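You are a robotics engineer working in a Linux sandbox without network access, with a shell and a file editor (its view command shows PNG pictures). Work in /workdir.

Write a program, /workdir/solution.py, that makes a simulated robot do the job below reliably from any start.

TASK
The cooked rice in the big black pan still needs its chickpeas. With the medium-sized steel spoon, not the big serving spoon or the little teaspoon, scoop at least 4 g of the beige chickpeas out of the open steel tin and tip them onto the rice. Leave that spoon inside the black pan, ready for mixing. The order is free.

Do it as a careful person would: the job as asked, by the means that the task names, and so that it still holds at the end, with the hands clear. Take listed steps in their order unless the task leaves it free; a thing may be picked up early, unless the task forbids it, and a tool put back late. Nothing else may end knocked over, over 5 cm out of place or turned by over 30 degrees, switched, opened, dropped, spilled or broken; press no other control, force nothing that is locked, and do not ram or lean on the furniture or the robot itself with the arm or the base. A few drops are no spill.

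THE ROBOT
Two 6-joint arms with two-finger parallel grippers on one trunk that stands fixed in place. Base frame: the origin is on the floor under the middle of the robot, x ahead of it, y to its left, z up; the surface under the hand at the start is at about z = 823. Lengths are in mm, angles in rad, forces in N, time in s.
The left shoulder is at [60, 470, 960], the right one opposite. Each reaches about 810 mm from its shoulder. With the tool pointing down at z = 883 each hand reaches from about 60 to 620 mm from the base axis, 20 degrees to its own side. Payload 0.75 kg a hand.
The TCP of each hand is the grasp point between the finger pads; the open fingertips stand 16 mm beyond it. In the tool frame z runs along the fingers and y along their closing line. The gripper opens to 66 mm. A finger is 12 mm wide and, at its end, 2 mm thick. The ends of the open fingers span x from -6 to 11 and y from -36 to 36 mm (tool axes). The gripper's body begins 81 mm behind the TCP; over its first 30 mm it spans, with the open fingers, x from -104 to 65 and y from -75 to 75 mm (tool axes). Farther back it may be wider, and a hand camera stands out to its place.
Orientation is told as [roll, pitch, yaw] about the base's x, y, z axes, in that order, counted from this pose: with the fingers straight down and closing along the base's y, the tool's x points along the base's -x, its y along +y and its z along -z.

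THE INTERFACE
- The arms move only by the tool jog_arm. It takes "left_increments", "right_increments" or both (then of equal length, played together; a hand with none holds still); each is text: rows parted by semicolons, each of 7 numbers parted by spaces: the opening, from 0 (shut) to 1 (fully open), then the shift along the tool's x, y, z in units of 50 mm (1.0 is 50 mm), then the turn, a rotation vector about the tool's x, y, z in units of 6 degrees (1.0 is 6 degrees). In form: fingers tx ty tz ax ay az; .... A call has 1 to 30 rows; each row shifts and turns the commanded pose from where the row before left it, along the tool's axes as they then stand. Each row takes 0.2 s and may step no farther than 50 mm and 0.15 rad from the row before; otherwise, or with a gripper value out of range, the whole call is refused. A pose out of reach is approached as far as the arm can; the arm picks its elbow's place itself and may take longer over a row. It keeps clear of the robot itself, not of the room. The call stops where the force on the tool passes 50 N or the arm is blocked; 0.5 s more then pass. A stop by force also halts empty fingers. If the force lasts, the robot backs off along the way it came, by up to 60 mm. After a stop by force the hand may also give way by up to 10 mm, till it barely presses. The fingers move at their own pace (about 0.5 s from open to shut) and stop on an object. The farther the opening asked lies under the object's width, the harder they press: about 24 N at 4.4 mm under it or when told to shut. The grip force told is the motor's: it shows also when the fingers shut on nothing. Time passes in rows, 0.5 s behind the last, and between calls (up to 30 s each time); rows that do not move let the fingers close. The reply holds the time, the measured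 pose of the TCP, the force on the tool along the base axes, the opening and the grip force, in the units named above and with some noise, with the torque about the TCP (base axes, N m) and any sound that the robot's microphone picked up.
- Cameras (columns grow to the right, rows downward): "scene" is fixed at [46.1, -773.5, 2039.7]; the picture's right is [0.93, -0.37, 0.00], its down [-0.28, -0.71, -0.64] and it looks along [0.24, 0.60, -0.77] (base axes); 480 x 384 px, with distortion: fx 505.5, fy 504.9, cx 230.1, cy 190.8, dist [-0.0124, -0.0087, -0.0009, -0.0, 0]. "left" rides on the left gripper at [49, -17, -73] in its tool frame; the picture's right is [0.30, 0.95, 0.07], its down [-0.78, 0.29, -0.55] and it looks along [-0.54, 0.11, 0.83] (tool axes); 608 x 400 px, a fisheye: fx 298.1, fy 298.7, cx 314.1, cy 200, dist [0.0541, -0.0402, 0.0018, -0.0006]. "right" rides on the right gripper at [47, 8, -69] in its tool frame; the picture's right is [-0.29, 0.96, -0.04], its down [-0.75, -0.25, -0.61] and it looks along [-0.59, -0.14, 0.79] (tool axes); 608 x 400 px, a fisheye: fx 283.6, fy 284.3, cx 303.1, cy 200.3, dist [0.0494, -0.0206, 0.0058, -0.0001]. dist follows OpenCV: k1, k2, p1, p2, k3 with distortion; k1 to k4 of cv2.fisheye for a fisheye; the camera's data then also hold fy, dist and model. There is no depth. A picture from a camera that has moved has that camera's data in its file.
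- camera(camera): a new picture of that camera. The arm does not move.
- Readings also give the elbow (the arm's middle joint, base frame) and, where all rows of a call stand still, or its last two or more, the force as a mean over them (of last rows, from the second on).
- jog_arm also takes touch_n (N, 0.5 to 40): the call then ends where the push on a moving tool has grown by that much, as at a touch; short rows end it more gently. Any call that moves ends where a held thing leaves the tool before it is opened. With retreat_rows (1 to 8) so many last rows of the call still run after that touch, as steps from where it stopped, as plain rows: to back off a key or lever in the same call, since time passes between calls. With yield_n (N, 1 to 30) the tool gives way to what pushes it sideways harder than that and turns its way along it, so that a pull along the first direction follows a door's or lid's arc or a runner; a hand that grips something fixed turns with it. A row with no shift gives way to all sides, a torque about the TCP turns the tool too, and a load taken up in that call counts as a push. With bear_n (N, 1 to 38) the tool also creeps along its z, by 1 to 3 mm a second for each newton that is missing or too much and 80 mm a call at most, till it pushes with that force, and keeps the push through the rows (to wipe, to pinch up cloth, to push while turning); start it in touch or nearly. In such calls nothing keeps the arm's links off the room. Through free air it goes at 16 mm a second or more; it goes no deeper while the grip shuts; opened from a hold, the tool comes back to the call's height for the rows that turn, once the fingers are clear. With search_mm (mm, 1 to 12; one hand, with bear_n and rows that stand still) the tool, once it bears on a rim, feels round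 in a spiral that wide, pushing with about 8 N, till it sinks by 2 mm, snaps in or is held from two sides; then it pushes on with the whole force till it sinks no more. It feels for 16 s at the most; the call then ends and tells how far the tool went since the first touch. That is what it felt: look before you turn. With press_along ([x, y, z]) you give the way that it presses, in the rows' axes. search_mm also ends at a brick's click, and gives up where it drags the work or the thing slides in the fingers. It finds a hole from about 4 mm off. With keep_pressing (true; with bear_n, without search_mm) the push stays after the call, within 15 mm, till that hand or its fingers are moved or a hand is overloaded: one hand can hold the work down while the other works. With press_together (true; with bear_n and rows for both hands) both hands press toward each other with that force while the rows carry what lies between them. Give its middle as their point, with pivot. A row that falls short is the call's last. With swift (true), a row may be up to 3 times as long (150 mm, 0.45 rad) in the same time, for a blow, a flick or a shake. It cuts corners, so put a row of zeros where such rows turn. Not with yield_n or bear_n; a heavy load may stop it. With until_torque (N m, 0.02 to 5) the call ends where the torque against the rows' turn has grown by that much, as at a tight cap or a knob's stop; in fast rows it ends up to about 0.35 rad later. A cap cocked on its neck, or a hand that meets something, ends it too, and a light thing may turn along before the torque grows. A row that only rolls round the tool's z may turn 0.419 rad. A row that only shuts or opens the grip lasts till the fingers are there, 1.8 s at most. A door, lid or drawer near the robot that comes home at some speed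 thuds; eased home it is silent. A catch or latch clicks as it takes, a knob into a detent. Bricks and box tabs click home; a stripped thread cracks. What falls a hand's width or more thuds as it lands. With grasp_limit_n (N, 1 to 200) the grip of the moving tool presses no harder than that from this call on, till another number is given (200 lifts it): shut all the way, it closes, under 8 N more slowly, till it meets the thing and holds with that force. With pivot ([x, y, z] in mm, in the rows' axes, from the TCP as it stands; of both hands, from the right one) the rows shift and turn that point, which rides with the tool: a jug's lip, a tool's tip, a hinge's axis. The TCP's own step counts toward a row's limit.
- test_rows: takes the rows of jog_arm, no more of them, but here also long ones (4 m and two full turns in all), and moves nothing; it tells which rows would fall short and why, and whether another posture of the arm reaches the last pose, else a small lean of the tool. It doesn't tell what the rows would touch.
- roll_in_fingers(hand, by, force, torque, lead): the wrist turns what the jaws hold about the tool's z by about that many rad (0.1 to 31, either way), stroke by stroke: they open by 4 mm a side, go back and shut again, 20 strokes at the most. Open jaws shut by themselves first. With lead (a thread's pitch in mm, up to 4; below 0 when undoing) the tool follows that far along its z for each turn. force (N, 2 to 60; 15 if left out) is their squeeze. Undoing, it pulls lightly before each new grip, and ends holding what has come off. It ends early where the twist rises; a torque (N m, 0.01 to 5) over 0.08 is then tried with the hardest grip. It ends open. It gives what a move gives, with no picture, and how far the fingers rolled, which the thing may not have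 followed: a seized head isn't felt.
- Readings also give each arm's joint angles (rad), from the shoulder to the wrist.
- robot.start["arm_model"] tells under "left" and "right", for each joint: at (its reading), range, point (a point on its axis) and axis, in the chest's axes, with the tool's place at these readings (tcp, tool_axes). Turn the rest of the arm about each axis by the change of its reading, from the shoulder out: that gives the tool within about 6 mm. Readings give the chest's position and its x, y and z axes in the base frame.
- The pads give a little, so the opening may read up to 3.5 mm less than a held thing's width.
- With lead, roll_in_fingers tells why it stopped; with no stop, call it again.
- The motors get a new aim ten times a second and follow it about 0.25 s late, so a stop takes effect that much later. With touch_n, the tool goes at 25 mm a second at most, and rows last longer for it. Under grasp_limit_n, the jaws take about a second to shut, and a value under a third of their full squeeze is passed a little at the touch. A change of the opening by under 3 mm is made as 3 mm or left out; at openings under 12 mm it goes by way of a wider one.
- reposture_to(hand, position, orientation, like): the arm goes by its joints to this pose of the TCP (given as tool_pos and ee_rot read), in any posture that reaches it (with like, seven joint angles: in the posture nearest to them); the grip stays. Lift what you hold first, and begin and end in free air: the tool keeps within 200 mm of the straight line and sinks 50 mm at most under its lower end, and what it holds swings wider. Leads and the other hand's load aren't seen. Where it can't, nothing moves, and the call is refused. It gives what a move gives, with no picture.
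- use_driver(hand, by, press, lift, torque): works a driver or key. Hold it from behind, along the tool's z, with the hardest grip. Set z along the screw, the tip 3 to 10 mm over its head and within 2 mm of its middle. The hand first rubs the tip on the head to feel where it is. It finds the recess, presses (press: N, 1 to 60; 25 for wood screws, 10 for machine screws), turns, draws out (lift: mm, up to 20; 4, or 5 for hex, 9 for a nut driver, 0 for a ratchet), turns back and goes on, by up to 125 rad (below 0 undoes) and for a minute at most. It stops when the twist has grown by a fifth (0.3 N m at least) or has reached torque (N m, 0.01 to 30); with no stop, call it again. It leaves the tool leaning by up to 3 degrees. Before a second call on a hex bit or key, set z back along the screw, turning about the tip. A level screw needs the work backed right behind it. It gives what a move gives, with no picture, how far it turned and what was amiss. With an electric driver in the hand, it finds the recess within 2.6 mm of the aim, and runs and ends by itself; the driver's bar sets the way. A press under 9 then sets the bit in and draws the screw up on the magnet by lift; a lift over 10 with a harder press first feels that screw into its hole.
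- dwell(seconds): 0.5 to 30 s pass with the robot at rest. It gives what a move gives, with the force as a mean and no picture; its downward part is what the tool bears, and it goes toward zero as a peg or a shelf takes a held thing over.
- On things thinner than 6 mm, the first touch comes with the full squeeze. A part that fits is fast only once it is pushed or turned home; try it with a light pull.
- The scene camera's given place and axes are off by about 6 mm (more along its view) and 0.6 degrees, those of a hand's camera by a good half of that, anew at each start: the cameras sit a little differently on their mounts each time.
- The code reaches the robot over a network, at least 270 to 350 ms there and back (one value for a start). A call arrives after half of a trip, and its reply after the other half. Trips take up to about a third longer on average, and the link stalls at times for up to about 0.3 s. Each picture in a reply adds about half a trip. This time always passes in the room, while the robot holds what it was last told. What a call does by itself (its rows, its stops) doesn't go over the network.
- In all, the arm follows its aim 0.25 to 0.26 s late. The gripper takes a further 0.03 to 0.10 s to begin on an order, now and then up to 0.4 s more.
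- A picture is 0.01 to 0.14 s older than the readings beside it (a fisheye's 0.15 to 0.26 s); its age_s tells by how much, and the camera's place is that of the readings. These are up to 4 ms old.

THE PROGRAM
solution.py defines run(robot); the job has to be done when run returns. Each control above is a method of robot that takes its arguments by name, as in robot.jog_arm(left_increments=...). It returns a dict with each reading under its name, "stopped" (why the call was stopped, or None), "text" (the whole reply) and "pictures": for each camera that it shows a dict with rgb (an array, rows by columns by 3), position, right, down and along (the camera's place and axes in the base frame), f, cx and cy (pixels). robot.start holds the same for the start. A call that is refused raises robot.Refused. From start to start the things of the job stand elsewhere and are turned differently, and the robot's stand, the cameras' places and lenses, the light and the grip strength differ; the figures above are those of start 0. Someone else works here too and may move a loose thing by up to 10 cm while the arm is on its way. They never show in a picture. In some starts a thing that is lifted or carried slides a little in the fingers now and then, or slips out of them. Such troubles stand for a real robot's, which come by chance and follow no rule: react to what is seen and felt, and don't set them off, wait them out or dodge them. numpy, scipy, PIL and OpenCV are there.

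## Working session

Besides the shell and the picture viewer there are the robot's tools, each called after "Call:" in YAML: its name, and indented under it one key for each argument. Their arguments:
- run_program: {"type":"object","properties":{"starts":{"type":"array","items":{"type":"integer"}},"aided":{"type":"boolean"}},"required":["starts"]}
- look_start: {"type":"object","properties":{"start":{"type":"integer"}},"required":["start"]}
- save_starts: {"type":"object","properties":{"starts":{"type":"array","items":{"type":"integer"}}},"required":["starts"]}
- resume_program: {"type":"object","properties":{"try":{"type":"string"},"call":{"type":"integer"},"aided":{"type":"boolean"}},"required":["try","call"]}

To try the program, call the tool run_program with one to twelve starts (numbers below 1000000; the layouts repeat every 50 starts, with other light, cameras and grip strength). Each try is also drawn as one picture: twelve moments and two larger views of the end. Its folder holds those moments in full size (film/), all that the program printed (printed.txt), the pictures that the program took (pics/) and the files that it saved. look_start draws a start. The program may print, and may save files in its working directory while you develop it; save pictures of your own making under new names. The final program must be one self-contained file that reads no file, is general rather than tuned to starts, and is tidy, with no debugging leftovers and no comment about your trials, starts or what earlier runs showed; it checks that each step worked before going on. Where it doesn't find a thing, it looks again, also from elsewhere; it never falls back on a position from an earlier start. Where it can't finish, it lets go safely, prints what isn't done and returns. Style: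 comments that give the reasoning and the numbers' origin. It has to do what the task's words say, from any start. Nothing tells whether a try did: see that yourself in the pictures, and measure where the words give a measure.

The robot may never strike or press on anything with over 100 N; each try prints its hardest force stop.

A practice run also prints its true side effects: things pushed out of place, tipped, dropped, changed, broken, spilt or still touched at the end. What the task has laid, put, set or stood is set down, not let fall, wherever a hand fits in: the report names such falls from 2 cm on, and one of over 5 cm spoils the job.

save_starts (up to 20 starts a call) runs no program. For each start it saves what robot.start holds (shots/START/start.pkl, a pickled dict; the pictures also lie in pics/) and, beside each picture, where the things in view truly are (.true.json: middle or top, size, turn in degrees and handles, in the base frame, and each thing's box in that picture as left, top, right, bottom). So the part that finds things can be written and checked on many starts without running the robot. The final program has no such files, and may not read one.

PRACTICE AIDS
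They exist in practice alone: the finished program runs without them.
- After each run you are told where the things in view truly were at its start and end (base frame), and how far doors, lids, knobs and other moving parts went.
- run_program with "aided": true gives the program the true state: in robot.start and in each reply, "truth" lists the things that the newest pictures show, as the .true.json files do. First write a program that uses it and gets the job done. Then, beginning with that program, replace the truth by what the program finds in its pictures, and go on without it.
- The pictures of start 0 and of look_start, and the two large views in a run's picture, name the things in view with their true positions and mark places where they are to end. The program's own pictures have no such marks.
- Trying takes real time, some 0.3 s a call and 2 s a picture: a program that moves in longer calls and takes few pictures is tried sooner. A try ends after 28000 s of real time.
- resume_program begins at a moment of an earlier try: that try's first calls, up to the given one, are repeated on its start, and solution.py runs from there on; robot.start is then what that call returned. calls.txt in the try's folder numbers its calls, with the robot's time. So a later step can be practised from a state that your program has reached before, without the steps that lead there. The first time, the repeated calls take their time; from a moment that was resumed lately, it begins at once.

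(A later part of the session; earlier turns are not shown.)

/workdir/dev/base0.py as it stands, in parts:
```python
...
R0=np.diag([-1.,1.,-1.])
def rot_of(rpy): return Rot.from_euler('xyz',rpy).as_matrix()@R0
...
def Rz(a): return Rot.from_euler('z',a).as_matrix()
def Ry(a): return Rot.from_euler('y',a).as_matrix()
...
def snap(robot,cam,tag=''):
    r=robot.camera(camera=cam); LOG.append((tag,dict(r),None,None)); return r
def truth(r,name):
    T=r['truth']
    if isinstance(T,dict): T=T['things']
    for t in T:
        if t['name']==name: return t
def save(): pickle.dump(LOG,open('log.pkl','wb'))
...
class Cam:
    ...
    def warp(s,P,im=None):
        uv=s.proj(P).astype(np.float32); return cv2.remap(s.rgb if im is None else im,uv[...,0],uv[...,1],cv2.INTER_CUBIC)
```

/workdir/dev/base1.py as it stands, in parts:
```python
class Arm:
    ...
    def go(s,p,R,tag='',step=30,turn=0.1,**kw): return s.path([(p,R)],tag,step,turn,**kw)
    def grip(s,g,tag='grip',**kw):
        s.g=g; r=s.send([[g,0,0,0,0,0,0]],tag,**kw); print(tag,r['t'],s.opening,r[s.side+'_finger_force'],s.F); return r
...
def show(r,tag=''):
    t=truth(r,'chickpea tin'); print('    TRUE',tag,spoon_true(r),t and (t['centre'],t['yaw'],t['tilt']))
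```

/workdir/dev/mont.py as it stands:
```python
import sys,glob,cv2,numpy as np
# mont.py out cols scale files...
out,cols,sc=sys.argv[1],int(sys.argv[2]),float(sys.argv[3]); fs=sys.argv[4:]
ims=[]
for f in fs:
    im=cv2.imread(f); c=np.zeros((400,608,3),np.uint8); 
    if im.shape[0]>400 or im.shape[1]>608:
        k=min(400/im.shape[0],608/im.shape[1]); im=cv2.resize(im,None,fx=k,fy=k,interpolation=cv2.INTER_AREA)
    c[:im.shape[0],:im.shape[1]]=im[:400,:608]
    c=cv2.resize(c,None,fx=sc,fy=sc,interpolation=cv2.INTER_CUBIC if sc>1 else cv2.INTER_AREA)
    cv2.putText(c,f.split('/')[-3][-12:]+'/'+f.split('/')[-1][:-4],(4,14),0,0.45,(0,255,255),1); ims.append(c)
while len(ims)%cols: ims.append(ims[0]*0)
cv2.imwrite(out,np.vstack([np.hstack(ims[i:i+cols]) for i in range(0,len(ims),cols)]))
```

Call:
run_program:
  starts: [25]
  aided: true

```text
start 25: the program ran to its end; ended at 41 s after 24 calls; force stops 0; side effects: none; picture: runs/007_start25/film.png
truly, at the start (base frame, mm): spoon middle [392.0, -296.0, 835.0], turned -3.0 degrees; chickpea tin middle [431.0, -86.0, 876.0], turned -176.0 degrees; black cooking pan middle [460.0, 177.0, 883.0], turned 175.0 degrees; steel tumbler middle [543.0, -60.0, 872.0], turned -144.0 degrees; steel tumbler middle [627.0, -191.0, 872.0], turned -76.0 degrees
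truly, at the end (base frame, mm): spoon middle [375.0, -371.0, 835.0], turned -3.0 degrees; chickpea tin middle [431.0, -86.0, 876.0], turned -176.0 degrees; black cooking pan middle [460.0, 177.0, 883.0], turned 175.0 degrees; steel tumbler middle [543.0, -60.0, 872.0], turned -144.0 degrees; steel rice spoon middle [557.0, -419.0, 838.0], turned -75.0 degrees; teaspoon middle [618.0, -340.0, 831.0], turned -86.0 degrees; steel tumbler middle [627.0, -191.0, 872.0], turned -76.0 degrees; lemon middle [672.0, -324.0, 847.0], turned -58.0 degrees; lump of jaggery middle [732.0, -154.0, 842.0], turned -32.0 degrees; jaggery bowl middle [756.0, -166.0, 844.0], turned -47.0 degrees; large burner knob middle [678.0, -598.0, 872.0], turned to 0.0 degrees (shut 0.0, open 180.0)
truly, parts that move: large burner knob turns from 0 (shut) to 180 (open) degrees: 0 at the start, 0 to 0 on the way, 0 at the end; left pot cupboard door turns from 0 (shut) to 108 (open) degrees: 0 at the start, 0 to 0 on the way, 0 at the end
1] rerr [-0.32 -0.52  0.04] qerr [ -2. -10.  -2.  30.  -1. -26.] F [-7.9 15.   6.3] op 66.1
pre t 10.4 aim [ 333.08 -292.91  892.  ] err [ -1.98 -27.19   6.8 ] rerr [-2.01  0.05 -3.3 ] qerr [-51. -48.  34. -33.  34.  23.] F [2.8 3.1 5.9] op 26.0
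pre t 12.9 aim [ 333.08 -292.91  854.  ] err [  5.62 -24.89   1.9 ] rerr [-2.06 -0.65 -2.51] qerr [-51. -21.  22. -49.   8.  21.] F [3.1 1.  7.4] op 26.0
  STOP stopped in row 13 (right hand): the force on the tool changed by as much as was asked; the commanded pose now lies on the row's line, as far along as the tool got []
touch t 16.7 aim [ 333.08 -292.91  830.  ] err [  4.42 -22.79  13.  ] rerr [-1.94 -0.68 -1.6 ] qerr [-44. -49.  13. -47.  46.  14.] F [3.  1.1 3.5] op 25.5
grip 19.1 0.0 10.7 [3.7 1.2 1. ]
    TRUE  ([375.0, -371.0, 835.0], -3.0, 0, [826.0, 844.0]) ([431.0, -86.0, 876.0], -176.0, 0)
pivot t 22.5 aim [ 339.47 -316.21  866.54] err [-5.87 12.81  2.96] rerr [ 1.32 -0.05  1.8 ] qerr [ 31. -10.  -0.  24.  -1. -16.] F [ -1.4  -0.2 -10.8] op 0.0
    TRUE  ([375.0, -371.0, 835.0], -3.0, 0, [826.0, 844.0]) ([431.0, -86.0, 876.0], -176.0, 0)
10.7
pivot t 25.8 aim [ 350.05 -316.76  900.15] err [-1.35  3.36  3.55] rerr [-0.02 -0.4   1.57] qerr [ 13.  -9.  -4.  -3.   6. -14.] F [-4.  -2.6 -7.6] op 0.0
    TRUE  ([375.0, -371.0, 835.0], -3.0, 0, [826.0, 844.0]) ([431.0, -86.0, 876.0], -176.0, 0)
10.8
pivot t 28.8 aim [ 368.96 -317.76  929.87] err [ -3.86   2.06 -16.07] rerr [-0.56  2.44  0.09] qerr [ 5. 42.  4. 10. -3. -2.] F [-11.8  -4.3  -2. ] op 0.0
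    TRUE  ([375.0, -371.0, 835.0], -3.0, 0, [826.0, 844.0]) ([431.0, -86.0, 876.0], -176.0, 0)
11.1
pivot t 32.4 aim [ 364.46 -317.52  929.43] err [ 6.44 18.82 11.27] rerr [ 1.86 -2.6   1.59] qerr [ 36.  -0. -30.  -8. -22.  20.] F [12.2  7.6  0.4] op 0.0
    TRUE  ([375.0, -371.0, 835.0], -3.0, 0, [826.0, 844.0]) ([431.0, -86.0, 876.0], -176.0, 0)
11.1
pivot t 35.6 aim [ 360.38 -317.31  927.47] err [0.82 9.41 5.13] rerr [ 1.33 -0.47  1.05] qerr [ 12.  -4. -14.  12. -11.  -9.] F [10.5  8.8 -1.8] op 0.0
    TRUE  ([375.0, -371.0, 835.0], -3.0, 0, [826.0, 844.0]) ([431.0, -86.0, 876.0], -176.0, 0)
10.6
grip 37.3 0.0 10.8 [ 9.9  9.2 -0.8]
    TRUE  ([375.0, -371.0, 835.0], -3.0, 0, [826.0, 844.0]) ([431.0, -86.0, 876.0], -176.0, 0)
lift t 39.1 aim [ 360.8 -307.8  972.4] err [-2.1  1.6  0.3] rerr [0.09 0.   0.09] qerr [ 9. -1.  1.  0.  4.  5.] F [  2.1  -1.1 -10. ] op 0.0
    TRUE  ([375.0, -371.0, 835.0], -3.0, 0, [826.0, 844.0]) ([431.0, -86.0, 876.0], -176.0, 0)
```

```bash
cd /workdir; python3 dev/mont.py pics/a.png 4 0.75 $(ls runs/007_start25/pics/*.png | tail -n +4)
```

```text
(no output)
```

View /workdir/pics/a.png

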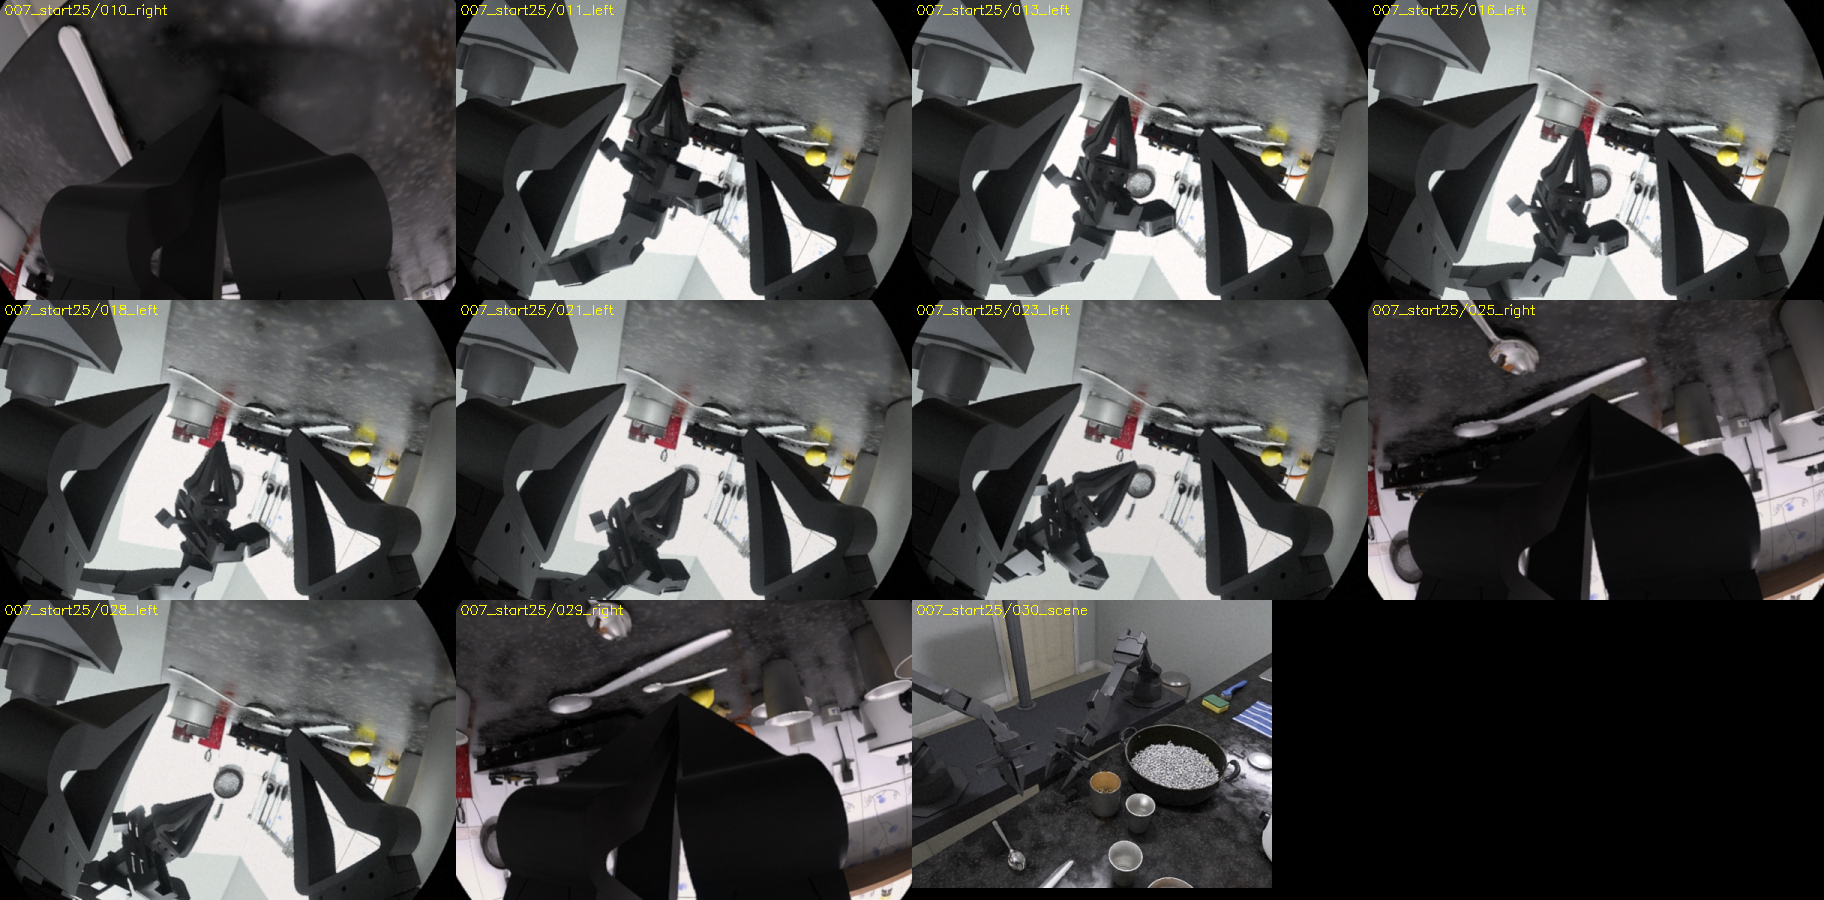

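```bash
cd /workdir; head -4 runs/007_start25/printed.txt; python3 - <<'E'
exec(open('/workdir/dev/base0.py').read())
L=pickle.load(open('/workdir/runs/007_start25/log.pkl','rb'))
for t,r,_,_ in L[:6]:
    print(t,truth(r,'spoon')['centre'],[l for l in r['text'].split('\n') if not l.startswith(('left_','right_','chest','t:'))])
E
```

```text
  STOP stopped in row 19 (left hand): the arm was blocked (hand on the other arm); the commanded pose is now the measured one []
left t 4.6 aim [ 270. -130.  976.] err [45.7 21.9 37.7] rerr [-3.93  5.88 11.16] qerr [  70.  -64.   -1.  120.   -1. -289.] F [ 3.6 -5.7 -1.9] op 66.1
left t 7.1 aim [ 300. -170.  876.] err [-0.2 -1.2  7.1] rerr [-0.32 -0.52  0.04] qerr [ -2. -10.  -2.  30.  -1. -26.] F [-7.9 15.   6.3] op 66.1
pre t 10.4 aim [ 333.08 -292.91  892.  ] err [ -1.98 -27.19   6.8 ] rerr [-2.01  0.05 -3.3 ] qerr [-51. -48.  34. -33.  34.  23.] F [2.8 3.1 5.9] op 26.0
left [392.0, -296.0, 835.0] ["left joints allow a turn about the tool's z of: [2.618, -3.491]", 'stops so far: 1', 'stopped in row 19 (left hand): the arm was blocked (hand on the other arm); the commanded pose is now the measured one']
left [392.0, -296.0, 835.0] ["left joints allow a turn about the tool's z of: [1.92, -4.014]", 'stops so far: 1']
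pre [379.0, -352.0, 835.0] ["right joints allow a turn about the tool's z of: [2.269, -3.665]", 'stops so far: 1']
pre [375.0, -371.0, 835.0] ["right joints allow a turn about the tool's z of: [2.269, -3.665]", 'stops so far: 1']
touch [375.0, -371.0, 835.0] ["right joints allow a turn about the tool's z of: [2.269, -3.665]", 'stops so far: 1', "stopped in row 13 (right hand): the force on the tool changed by as much as was asked; the commanded pose now lies on the row's line, as far along as the tool got"]
grip [375.0, -371.0, 835.0] ["right joints allow a turn about the tool's z of: [2.269, -3.665]", 'stops so far: 1']
```

```bash
cd /workdir; cat > dev/e3.py <<'E'
TH=0*D; GX=-60
def run(robot):
    a=Arm(robot,'right'); b=Arm(robot,'left')
    tip=np.array([1,0,16.])
    a.g=0.4
    for h in [60,30,12]:
        sp=truth(a.r,'spoon'); z0=sp['foot_top_z'][0]; yaw=sp['yaw']*D
        ex=np.array([np.cos(yaw),np.sin(yaw),0]); g=np.array(sp['centre'])+GX*ex; g[2]=z0
        R=Rz(yaw)@Ry(-TH)@R0
        a.go(g-R@tip+[0,0,h],R,'pre')
        if h==60:
            Rl=Rz(-80*D)@Ry(-50*D)@R0
            b.go([270,-130,z0+150],Rl,'left'); b.go([300,-160,z0+50],Rl,'left'); a.r=b.r
    a.go(g-R@tip+[0,0,-12],R,'touch',step=2,touch_n=8)
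    a.grip(0,grasp_limit_n=2); r=snap(robot,'right'); show(r); snap(robot,'left')
    piv=np.array([1,0,13.]); g=a.p+a.R@piv; c=g+135*ex
    for be,th in [(10,0),(25,0),(40,0),(40,20),(40,40)]:
        R=Rz(yaw)@Ry(-th*D)@R0
        a.go(c-135*np.cos(be*D)*ex+[0,0,135*np.sin(be*D)]-R@piv,R,'pivot',step=6,turn=0.05); show(a.r); print(a.r['right_finger_force']); snap(robot,'left')
    a.grip(0,grasp_limit_n=200); r=snap(robot,'right'); show(r)
    a.go(a.p+[0,0,40],R,'lift'); show(a.r); snap(robot,'left'); snap(robot,'right'); snap(robot,'scene')
    save()
E
cat dev/base0.py dev/base1.py dev/e3.py > solution.py
```

```text
(no output)
```

Call:
run_program:
  starts: [25]
  aided: true

```text
start 25: the program ran to its end; ended at 41 s after 25 calls; force stops 0; side effects: dessert spoon is still touched; picture: runs/008_start25/film.png
truly, at the start (base frame, mm): spoon middle [392.0, -296.0, 835.0], turned -3.0 degrees; chickpea tin middle [431.0, -86.0, 876.0], turned -176.0 degrees; black cooking pan middle [460.0, 177.0, 883.0], turned 175.0 degrees; steel tumbler middle [543.0, -60.0, 872.0], turned -144.0 degrees; steel tumbler middle [627.0, -191.0, 872.0], turned -76.0 degrees
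truly, at the end (base frame, mm): spoon middle [412.0, -289.0, 914.0], turned -2.0 degrees; chickpea tin middle [431.0, -86.0, 876.0], turned -176.0 degrees; black cooking pan middle [460.0, 177.0, 883.0], turned 175.0 degrees; steel tumbler middle [543.0, -60.0, 872.0], turned -144.0 degrees; steel rice spoon middle [557.0, -419.0, 838.0], turned -75.0 degrees; teaspoon middle [618.0, -340.0, 831.0], turned -86.0 degrees; steel tumbler middle [627.0, -191.0, 872.0], turned -76.0 degrees; lemon middle [672.0, -324.0, 847.0], turned -58.0 degrees; lump of jaggery middle [732.0, -154.0, 842.0], turned -32.0 degrees; jaggery bowl middle [756.0, -166.0, 844.0], turned -47.0 degrees
truly, parts that move: left pot cupboard door turns from 0 (shut) to 108 (open) degrees: 0 at the start, 0 to 0 on the way, 0 at the end; large burner knob turns from 0 (shut) to 180 (open) degrees: 0 at the start, 0 to 0 on the way, 0 at the end
8 -0.8 -1.7] rerr [ 0.35 -0.09  0.19] qerr [ -0.   9. -13.  25.   7. -22.] F [-9.7 17.9  4.2] op 66.1
pre t 11.9 aim [ 333.08 -292.91  872.  ] err [-1.08 -1.59 -0.2 ] rerr [ 0.17 -0.12  0.08] qerr [ -4.  -5.   8.   3.  -5. -10.] F [1.6 1.8 6.4] op 26.0
pre t 13.0 aim [ 333.08 -292.91  854.  ] err [-0.28  1.71  0.6 ] rerr [ 0.11 -0.01  0.19] qerr [ 3. -0. -2.  3.  1. -3.] F [2.1 0.1 5.2] op 26.0
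  STOP stopped in row 9 (right hand): the force on the tool changed by as much as was asked; the commanded pose now lies on the row's line, as far along as the tool got []
touch t 15.8 aim [ 333.08 -292.91  830.  ] err [-0.78  1.71 12.7 ] rerr [0.23 0.1  0.31] qerr [  3. -30. -12.   5.  42.  -7.] F [-0.2  1.9  1.1] op 26.3
grip 17.7 12.3 1.8 [-0.3 -0.7  0.9]
    TRUE  ([392.0, -296.0, 835.0], -3.0, 0, [826.0, 844.0]) ([431.0, -86.0, 876.0], -176.0, 0)
pivot t 21.0 aim [ 331.96 -293.49  866.36] err [ 0.34 -0.11  4.34] rerr [-0.52 -0.14 -0.32] qerr [  3.  -7.  -8. -10.  18.  14.] F [ 1.1 -0.6 -9.5] op 12.3
    TRUE  ([395.0, -297.0, 849.0], -3.0, 12, [821.0, 876.0]) ([431.0, -86.0, 876.0], -176.0, 0)
1.8
pivot t 24.2 aim [ 342.54 -294.05  899.97] err [ 0.16 -0.15  0.83] rerr [-0.57  0.03 -0.09] qerr [ 3.  1. -7. -9. 10.  9.] F [ -2.1  -0.2 -10.3] op 12.3
    TRUE  ([402.0, -298.0, 865.0], -3.0, 24, [819.0, 911.0]) ([431.0, -86.0, 876.0], -176.0, 0)
2.0
pivot t 27.3 aim [ 361.45 -295.04  929.69] err [-0.35 -0.46 -0.79] rerr [-0.22  0.18  0.02] qerr [-1.  2.  1. -2.  3. -0.] F [-0.9  0.9 -9.4] op 12.3
    TRUE  ([415.0, -299.0, 880.0], -3.0, 35, [818.0, 941.0]) ([431.0, -86.0, 876.0], -176.0, 0)
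2.7
pivot t 30.8 aim [ 356.95 -294.8   929.25] err [-0.65 -0.2   3.05] rerr [-0.63  0.43  0.48] qerr [  2.  -2. -11.   5.  24. -17.] F [10.9  8.8 -0.3] op 12.3
    TRUE  ([416.0, -297.0, 881.0], -4.0, 36, [818.0, 944.0]) ([431.0, -86.0, 876.0], -176.0, 0)
2.3
pivot t 34.3 aim [ 352.88 -294.59  927.29] err [-2.58  1.09  1.41] rerr [0.47 0.5  0.39] qerr [  0. -12.   1.  27.  -3. -26.] F [ 9.9  9.5 -1.8] op 12.3
    TRUE  ([416.0, -291.0, 880.0], -2.0, 35, [818.0, 942.0]) ([431.0, -86.0, 876.0], -176.0, 0)
2.3
grip 36.6 11.5 25.5 [ 7.5 10.2 -1.4]
    TRUE  ([416.0, -289.0, 880.0], -2.0, 36, [818.0, 943.0]) ([431.0, -86.0, 876.0], -176.0, 0)
lift t 38.5 aim [ 350.8 -292.6  969.6] err [-1.6  1.7 -3.5] rerr [0.12 0.69 0.67] qerr [ -2.   5.   5.  14. -12. -17.] F [  2.1  -1.  -10.8] op 11.5
    TRUE  ([412.0, -289.0, 913.0], -2.0, 39, [846.0, 980.0]) ([431.0, -86.0, 876.0], -176.0, 0)
```

```bash
cd /workdir; python3 dev/mont.py pics/a.png 4 0.7 $(ls runs/008_start25/pics/*.png | tail -n +4)
```

```text
(no output)
```

View /workdir/pics/a.png

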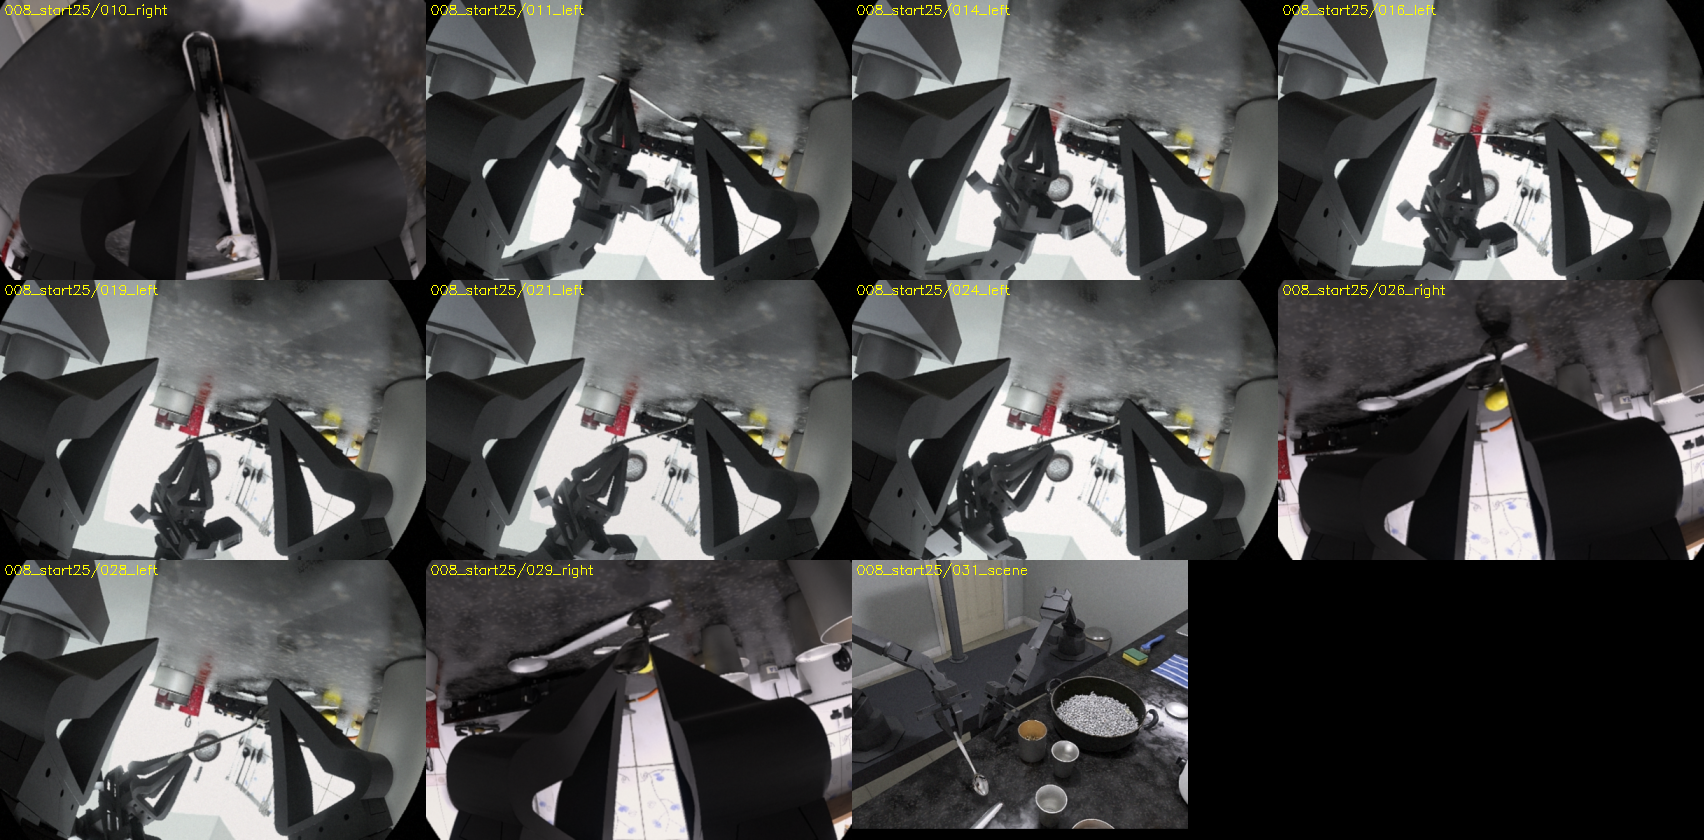

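```bash
cd /workdir; cat > dev/side.py <<'E'
exec(open('/workdir/dev/base0.py').read())
import sys
L=pickle.load(open(sys.argv[1]+'/log.pkl','rb'))
ims=[]
for t,r,_,_ in L:
    if 't' in r: p=np.array(r['right_tool_pos']); R=rot_of(r['right_ee_rot'])
    if 'left' in r.get('pictures',{}):
        c=Cam(r['pictures']['left'])
        u,v=np.meshgrid(np.arange(-120,190,1/2.5),np.arange(-90,90,1/2.5))
        im=c.warp(p+u[...,None]*R[:,2]+v[...,None]*R[:,0])[...,::-1]; im=(255*(im/255.)**0.55).astype(np.uint8).copy(); im[::25,::5]=(0,255,0); im[::5,::25]=(0,255,0); cv2.circle(im,(300,225),3,(0,0,255))
        ims.append(im)
sel=[ims[int(i)] for i in sys.argv[2:]]
cv2.imwrite('pics/a.png',np.vstack([np.hstack(sel[i:i+2]) for i in range(0,len(sel),2)]))
E
python3 dev/side.py runs/008_start25 0 3 4 6
```

```text
(no output)
```

View /workdir/pics/a.png

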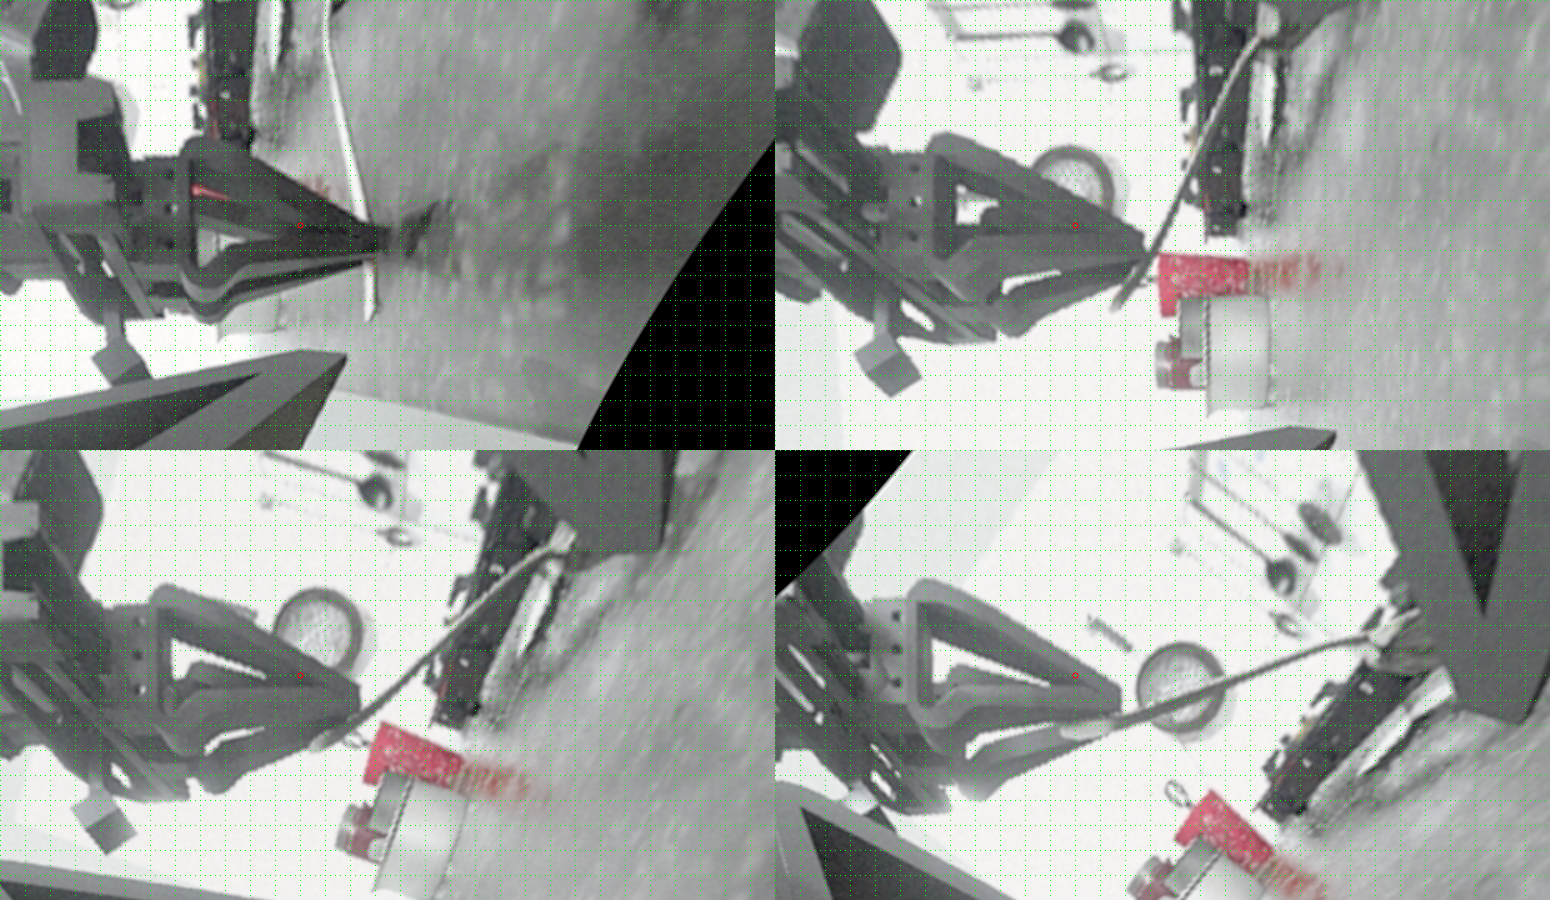

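```bash
cd /workdir; cat >> dev/base1.py <<'E'
def inhand(a):
    t=truth(a.r,'spoon'); Rs=Rz(t['yaw']*D)@Ry(t['tilt']*D); ps=np.array(t['centre'])
    Rh=a.R.T@Rs; ph=a.R.T@(ps+Rs@[94,0,3]-a.p); th=np.arctan2(Rh[2,0],-Rh[0,0])
    print('    INHAND th',round(th/D,1),'tip',ph,'tail',a.R.T@(ps+Rs@[-94,0,-7]-a.p),'x-60',a.R.T@(ps+Rs@[-60,0,-6.5]-a.p),'grip',a.r['right_finger_force'],a.opening)
    return Rh,ph,th
E
cat > dev/e3.py <<'E'
TH=-20*D; GX=-62
def run(robot):
    a=Arm(robot,'right'); b=Arm(robot,'left')
    tip=np.array([-6,0,16.])
    a.g=0.4
    for h in [60,30,12]:
        sp=truth(a.r,'spoon'); z0=sp['foot_top_z'][0]; yaw=sp['yaw']*D
        ex=np.array([np.cos(yaw),np.sin(yaw),0]); g=np.array(sp['centre'])+GX*ex; g[2]=z0
        R=Rz(yaw)@Ry(-TH)@R0
        a.go(g-R@tip+[0,0,h],R,'pre')
        if h==60:
            Rl=Rz(-80*D)@Ry(-50*D)@R0
            b.go([270,-130,z0+150],Rl,'left'); b.go([300,-160,z0+50],Rl,'left'); a.r=b.r
    a.go(g-R@tip+[0,0,-12],R,'touch',step=2,touch_n=8)
    a.grip(0,grasp_limit_n=2); r=snap(robot,'right'); show(r); snap(robot,'left'); inhand(a)
    piv=np.array([-4,0,14.]); g=a.p+a.R@piv; c=g+150*ex
    for be,th in [(10,-10),(15,15),(25,30),(45,40)]:
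        R=Rz(yaw)@Ry(-th*D)@R0
        a.go(c-150*np.cos(be*D)*ex+[0,0,150*np.sin(be*D)]-R@piv,R,'pivot',step=8,turn=0.07); inhand(a); snap(robot,'left')
    a.grip(0,grasp_limit_n=200); inhand(a)
    a.go(a.p+[0,0,40],R,'lift'); inhand(a); snap(robot,'left'); snap(robot,'right')
    b.go([270,-130,z0+200],Rl,'left'); b.go([270,100,z0+250],Rl,'left')
    a.go(a.p+[0,0,100],R,'lift'); inhand(a)
    save()
E
cat dev/base0.py dev/base1.py dev/e3.py > solution.py
```

```text
(no output)
```

Call:
run_program:
  starts: [25]
  aided: true

```text
start 25: the program ran to its end; ended at 42 s after 24 calls; force stops 0; side effects: none; picture: runs/009_start25/film.png
truly, at the start (base frame, mm): spoon middle [392.0, -296.0, 835.0], turned -3.0 degrees; chickpea tin middle [431.0, -86.0, 876.0], turned -176.0 degrees; black cooking pan middle [460.0, 177.0, 883.0], turned 175.0 degrees; steel tumbler middle [543.0, -60.0, 872.0], turned -144.0 degrees; steel tumbler middle [627.0, -191.0, 872.0], turned -76.0 degrees
truly, at the end (base frame, mm): spoon middle [390.0, -296.0, 835.0], turned -3.0 degrees; chickpea tin middle [431.0, -86.0, 876.0], turned -176.0 degrees; black cooking pan middle [460.0, 177.0, 883.0], turned 175.0 degrees; steel rice spoon middle [557.0, -419.0, 838.0], turned -75.0 degrees; steel tumbler middle [627.0, -191.0, 872.0], turned -76.0 degrees; steel tumbler middle [543.0, -60.0, 872.0], turned -144.0 degrees; teaspoon middle [618.0, -340.0, 831.0], turned -86.0 degrees; lemon middle [672.0, -324.0, 847.0], turned -58.0 degrees
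truly, parts that move: left pot cupboard door turns from 0 (shut) to 108 (open) degrees: 0 at the start, 0 to 0 on the way, 0 at the end
 aim [ 329.92 -292.75  831.09] err [-0.62  0.95 12.61] rerr [-0.1   0.12  0.46] qerr [  6. -25. -12.  -5.  41.   6.] F [2.6 1.4 4.6] op 25.5
grip 17.4 11.8 1.8 [2.7 1.2 0.8]
    TRUE  ([389.0, -296.0, 835.0], -3.0, 1, [826.0, 844.0]) ([431.0, -86.0, 876.0], -176.0, 0)
    INHAND th -19.0 tip [-146.83   -1.52  -45.61] tail [27.68 -0.91 25.04] x-60 [-4.31 -1.02 13.5 ] grip 1.8 11.8
  STOP stopped in row 6 (right hand): the held thing left the tool; the commanded pose is now the measured one []
pivot t 20.9 aim [ 329.34 -291.86  869.71] err [1.16 0.76 0.99] rerr [ 0.    0.03 -0.38] qerr [-1.  1. -5.  0.  5.  5.] F [ 2.8 -0.2  0.8] op 0.0
    INHAND th -6.0 tip [-158.15   -0.76   11.91] tail [27.75 -2.01 41.59] x-60 [-6.   -1.78 37.53] grip 6.2 0.0
pivot t 24.2 aim [ 326.2  -291.69  880.49] err [1.5  0.89 3.11] rerr [ 0.23 -0.83 -0.19] qerr [  2.  -7.  -1. -11.  -0.  14.] F [11.5  8.4 -2.8] op 0.0
    INHAND th 19.8 tip [-136.34   -1.67   92.82] tail [43.92 -2.27 38.5 ] x-60 [11.76 -2.17 49.56] grip 6.4 0.0
pivot t 26.9 aim [ 332.15 -292.01  902.69] err [0.35 1.01 1.11] rerr [ 0.47 -0.45 -0.03] qerr [ 1. -4.  3. -6. -8.  8.] F [10.9  9.6 -2.4] op 0.0
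    INHAND th 34.4 tip [-94.14  -2.52 139.19] tail [66.59 -2.6  41.15] x-60 [38.26 -2.6  59.96] grip 7.1 0.0
pivot t 30.2 aim [ 360.4  -293.49  943.4 ] err [-1.5   1.89  2.3 ] rerr [ 0.31 -0.01  0.16] qerr [ 5. -7. -1.  9.  4. -7.] F [-1.1  0.5 -9.7] op 0.0
    INHAND th 44.0 tip [-22.54  -3.74 168.03] tail [119.66  -3.18  44.65] x-60 [94.85 -3.29 67.9 ] grip 6.7 0.0
grip 32.0 0.0 6.7 [-0.1 -0.6 -9.5]
    INHAND th 44.1 tip [-21.71  -3.78 168.05] tail [120.24  -3.47  44.38] x-60 [95.48 -3.54 67.69] grip 6.7 0.0
lift t 33.3 aim [ 359.3 -291.5  986. ] err [ 0.6 -1.2  1.2] rerr [ 0.4  -0.65 -0.53] qerr [ -1.  -4.   5. -12.  -4.  19.] F [  0.6  -1.2 -10.5] op 0.0
    INHAND th 44.6 tip [  7.13  -1.77 199.1 ] tail [147.94  -3.46  74.15] x-60 [123.4   -3.17  97.68] grip 6.6 0.0
left t 37.0 aim [ 270. -130. 1026.] err [-1.5  0.3 -3.2] rerr [ 1.12  0.46 -0.29] qerr [ -2.   9. -13.   9.  26.  -8.] F [-0.8  2.8 -9.9] op 66.1
left t 39.8 aim [ 270.  100. 1076.] err [-1.2 -0.3 16.7] rerr [-1.63 -1.12  0.29] qerr [ -4. -25. -17.   8.   0. -17.] F [  6.7 -12.2   4.1] op 66.1
lift t 41.9 aim [ 359.9 -292.7 1087.2] err [-1.4 -0.5  0.8] rerr [ 0.07 -0.4  -0.02] qerr [ 6. -6.  6. -8.  0.  7.] F [ 1.5  0.6 -8.9] op 0.0
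    INHAND th 44.4 tip [ 70.62  -1.5  276.78] tail [211.95  -1.56 152.41] x-60 [187.3   -1.55 175.84] grip 6.8 0.0
```

```bash
cd /workdir; grep INHAND runs/009_start25/printed.txt; python3 dev/side.py runs/009_start25 0 2 3 5
```

```text
    INHAND th -19.0 tip [-146.83   -1.52  -45.61] tail [27.68 -0.91 25.04] x-60 [-4.31 -1.02 13.5 ] grip 1.8 11.8
    INHAND th -6.0 tip [-158.15   -0.76   11.91] tail [27.75 -2.01 41.59] x-60 [-6.   -1.78 37.53] grip 6.2 0.0
    INHAND th 19.8 tip [-136.34   -1.67   92.82] tail [43.92 -2.27 38.5 ] x-60 [11.76 -2.17 49.56] grip 6.4 0.0
    INHAND th 34.4 tip [-94.14  -2.52 139.19] tail [66.59 -2.6  41.15] x-60 [38.26 -2.6  59.96] grip 7.1 0.0
    INHAND th 44.0 tip [-22.54  -3.74 168.03] tail [119.66  -3.18  44.65] x-60 [94.85 -3.29 67.9 ] grip 6.7 0.0
    INHAND th 44.1 tip [-21.71  -3.78 168.05] tail [120.24  -3.47  44.38] x-60 [95.48 -3.54 67.69] grip 6.7 0.0
    INHAND th 44.6 tip [  7.13  -1.77 199.1 ] tail [147.94  -3.46  74.15] x-60 [123.4   -3.17  97.68] grip 6.6 0.0
    INHAND th 44.4 tip [ 70.62  -1.5  276.78] tail [211.95  -1.56 152.41] x-60 [187.3   -1.55 175.84] grip 6.8 0.0
```

View /workdir/pics/a.png

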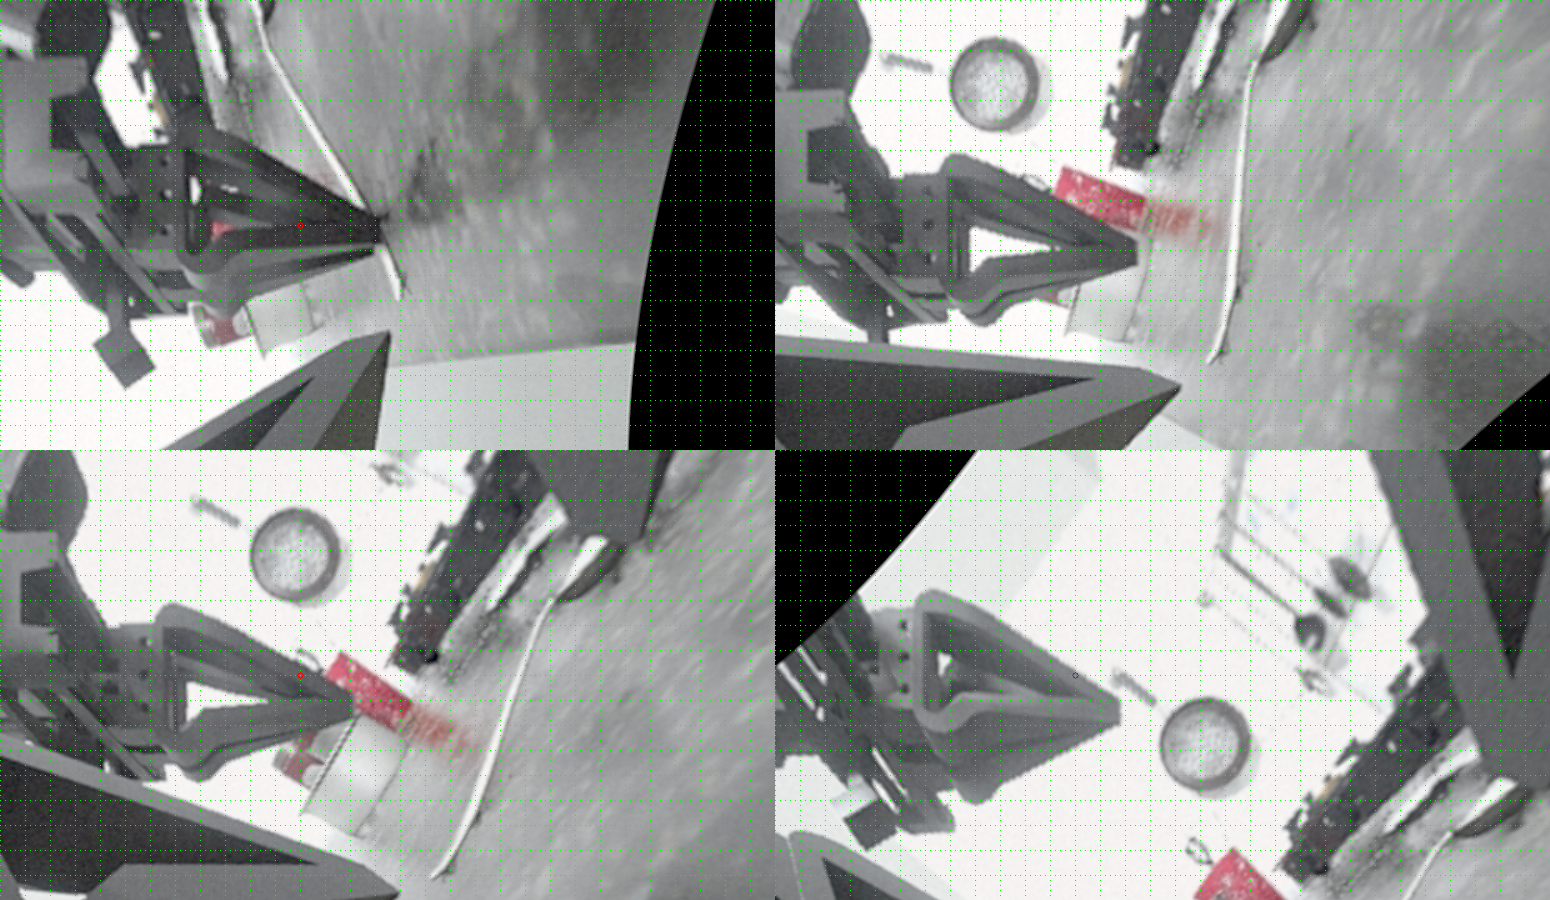

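```bash
cd /workdir; cat > dev/e4.py <<'E'
def run(robot):
    a=Arm(robot,'right'); b=Arm(robot,'left')
    t=truth(a.r,'chickpea tin'); z0=t['foot_top_z'][0]
    Rl=Rz(-80*D)@Ry(-50*D)@R0
    b.go([270,-130,z0+200],Rl,'left'); b.go([250,150,z0+250],Rz(-55*D)@Ry(-20*D)@R0,'left')
    a.go(a.p+[0,0,110],a.R,'lift'); Rh,ph,th=inhand(a)
    tin=np.array(truth(a.r,'chickpea tin')['centre']); tin[2]=z0
    az=46*D; e=np.array([np.cos(az),np.sin(az),0])
    def pose(u,h,al):
        R=Rz(az)@Ry(al*D)@Rh.T; return tin+u*e+[0,0,h]-R@ph,R
    a.go(*pose(0,130,60),'over'); Rh,ph,th=inhand(a)
    a.go(*pose(0,110,72),'over'); inhand(a)
    Rl=Rz(-55*D)@Ry(-5*D)@R0
    b.go(tin+[-125,180,290]-Rl@np.array([49,-17,-73.]),Rl,'left'); snap(robot,'left'); snap(robot,'right')
    for u,h,al in [(-3,45,72),(0,28,70),(8,16,66),(25,15,57),(41,19,50),(43,32,45),(43,50,36),(42,75,22),(38,105,0),(30,125,-8)]:
        a.go(*pose(u,h,al),f'scoop {u,h,al}',step=5,turn=0.04); show(a.r); inhand(a)
        if h in (19,50,125): snap(robot,'right')
        if h in (19,50,75,125): snap(robot,'left')
    snap(robot,'scene')
    save()
E
cat dev/base0.py dev/base1.py dev/e4.py > solution.py; tail -4 runs/008_start25/calls.txt
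```

```text
22 38.5 s jog_arm
23 38.9 s camera
24 39.8 s camera
25 40.3 s camera
```

Call:
resume_program:
  try: "008_start25"
  call: 22
  aided: true

```text
start 25: the program ran to its end; ended at 81 s after 26 calls; force stops 0; side effects: dessert spoon is still touched; picture: runs/010_start25/film.png
truly, at the start (base frame, mm): spoon middle [392.0, -296.0, 835.0], turned -3.0 degrees; chickpea tin middle [431.0, -86.0, 876.0], turned -176.0 degrees; black cooking pan middle [460.0, 177.0, 883.0], turned 175.0 degrees; steel tumbler middle [543.0, -60.0, 872.0], turned -144.0 degrees; steel tumbler middle [627.0, -191.0, 872.0], turned -76.0 degrees
truly, at the end (base frame, mm): spoon middle [397.0, -122.0, 926.0], turned 49.0 degrees; chickpea tin middle [430.0, -83.0, 876.0], turned -174.0 degrees; black cooking pan middle [460.0, 177.0, 883.0], turned 175.0 degrees; steel tumbler middle [543.0, -60.0, 872.0], turned -144.0 degrees; steel tumbler middle [627.0, -191.0, 872.0], turned -76.0 degrees; teaspoon middle [618.0, -340.0, 831.0], turned -86.0 degrees; steel rice spoon middle [557.0, -419.0, 838.0], turned -75.0 degrees; lemon middle [672.0, -324.0, 847.0], turned -58.0 degrees; lump of jaggery middle [732.0, -154.0, 842.0], turned -32.0 degrees; lump of jaggery middle [745.0, -190.0, 843.0], turned -21.0 degrees; jaggery bowl middle [756.0, -166.0, 844.0], turned -47.0 degrees; lump of jaggery middle [767.0, -141.0, 843.0], turned -35.0 degrees; lump of jaggery middle [780.0, -177.0, 845.0], turned -34.0 degrees
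truly, parts that move: left pot cupboard door turns from 0 (shut) to 108 (open) degrees: 0 at the start, 0 to 0 on the way, 0 at the end; large burner knob turns from 0 (shut) to 180 (open) degrees: 0 at the start, 0 to 0 on the way, 0 at the end; top left drawer unit drawer slides from 0 (shut) to 475 (open) mm: 0 at the start, 0 to 0 on the way, 0 at the end
, -84.0, 876.0], -176.0, 0)
    INHAND th 87.2 tip [-10.13   0.6  179.44] tail [ 9.07  4.21 -7.81] x-60 [ 6.9   3.58 26.12] grip 26.3 11.5
scoop (43, 32, 45) t 70.5 aim [ 373.15 -146.4   983.72] err [ 0.75 -1.    1.08] rerr [ 0.19 -0.47 -0.35] qerr [  1.  -3.   5. -19.  -8.  20.] F [12.5 10.5  0.7] op 9.8
    TRUE  ([407.0, -105.0, 918.0], 48.0, 50, [840.0, 996.0]) ([430.0, -82.0, 876.0], -174.0, 0)
    INHAND th 90.6 tip [  0.76   3.96 179.66] tail [ 8.72  3.83 -8.44] x-60 [ 8.59  3.86 25.57] grip 20.7 9.8
scoop (43, 50, 36) t 72.7 aim [ 360.57 -159.43  980.36] err [ 1.03 -1.67  3.04] rerr [ 0.1  -0.58 -0.36] qerr [  1.  -8.   3. -50.  -4.  49.] F [11.2 10.9  0.7] op 9.8
    TRUE  ([400.0, -110.0, 925.0], 48.0, 41, [856.0, 994.0]) ([430.0, -82.0, 876.0], -174.0, 0)
    INHAND th 90.6 tip [  1.19   6.9  180.32] tail [ 9.14  5.73 -7.77] x-60 [ 9.01  5.96 26.23] grip 21.0 9.8
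  STOP None ["right hand out of reach, approached as far as the arm can: row 4 (row 4: the arm can't take that pose from this posture; short by 7.0 mm and 0.017 rad)"]
scoop (42, 75, 22) t 75.7 aim [ 345.32 -175.22  967.24] err [11.48  5.92 11.56] rerr [-7.35  6.12 -1.29] qerr [    8.    -8.  -163. -2543.  -257.  2553.] F [10.3 10.7 -0.4] op 9.8
    TRUE  ([399.0, -115.0, 926.0], 47.0, 36, [864.0, 989.0]) ([430.0, -82.0, 876.0], -174.0, 0)
    INHAND th 89.6 tip [ -1.97   8.15 180.36] tail [ 9.36  6.31 -7.56] x-60 [ 8.62  6.68 26.44] grip 20.8 9.8
  STOP None ["right hand out of reach, approached as far as the arm can: row 1 (row 1: the arm can't take that pose from this posture; short by 4.0 mm and 0.0 rad)"]
scoop (38, 105, 0) t 77.4 aim [ 333.69 -187.27  930.35] err [21.31 14.47 44.15] rerr [-23.05  21.34  -1.91] qerr [   14.  -381.  -342. -2607. -1234. -3641.] F [10.5  9.3 -0.5] op 9.8
    TRUE  ([400.0, -117.0, 926.0], 47.0, 32, [869.0, 984.0]) ([430.0, -83.0, 876.0], -174.0, 0)
    INHAND th 85.7 tip [-13.37   8.48 179.71] tail [10.66  5.27 -6.99] x-60 [ 7.61  5.88 26.88] grip 20.4 9.8
  STOP stopped in row 3 (right hand): the held thing left the tool; the commanded pose is now the measured one []
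scoop (30, 125, -8) t 79.3 aim [ 329.4  -191.71  925.52] err [21.8  10.71 38.78] rerr [-29.24  26.95  -2.81] qerr [   15.  -554.  -306. -2611. -1583. -3628.] F [ 0.  -0.3 -1.2] op 0.0
    TRUE  ([397.0, -122.0, 926.0], 49.0, 23, [881.0, 972.0]) ([430.0, -83.0, 876.0], -174.0, 0)
    INHAND th 76.3 tip [-39.1   15.01 172.68] tail [15.18  3.77 -7.24] x-60 [ 6.63  5.83 25.61] grip 21.8 0.0
```

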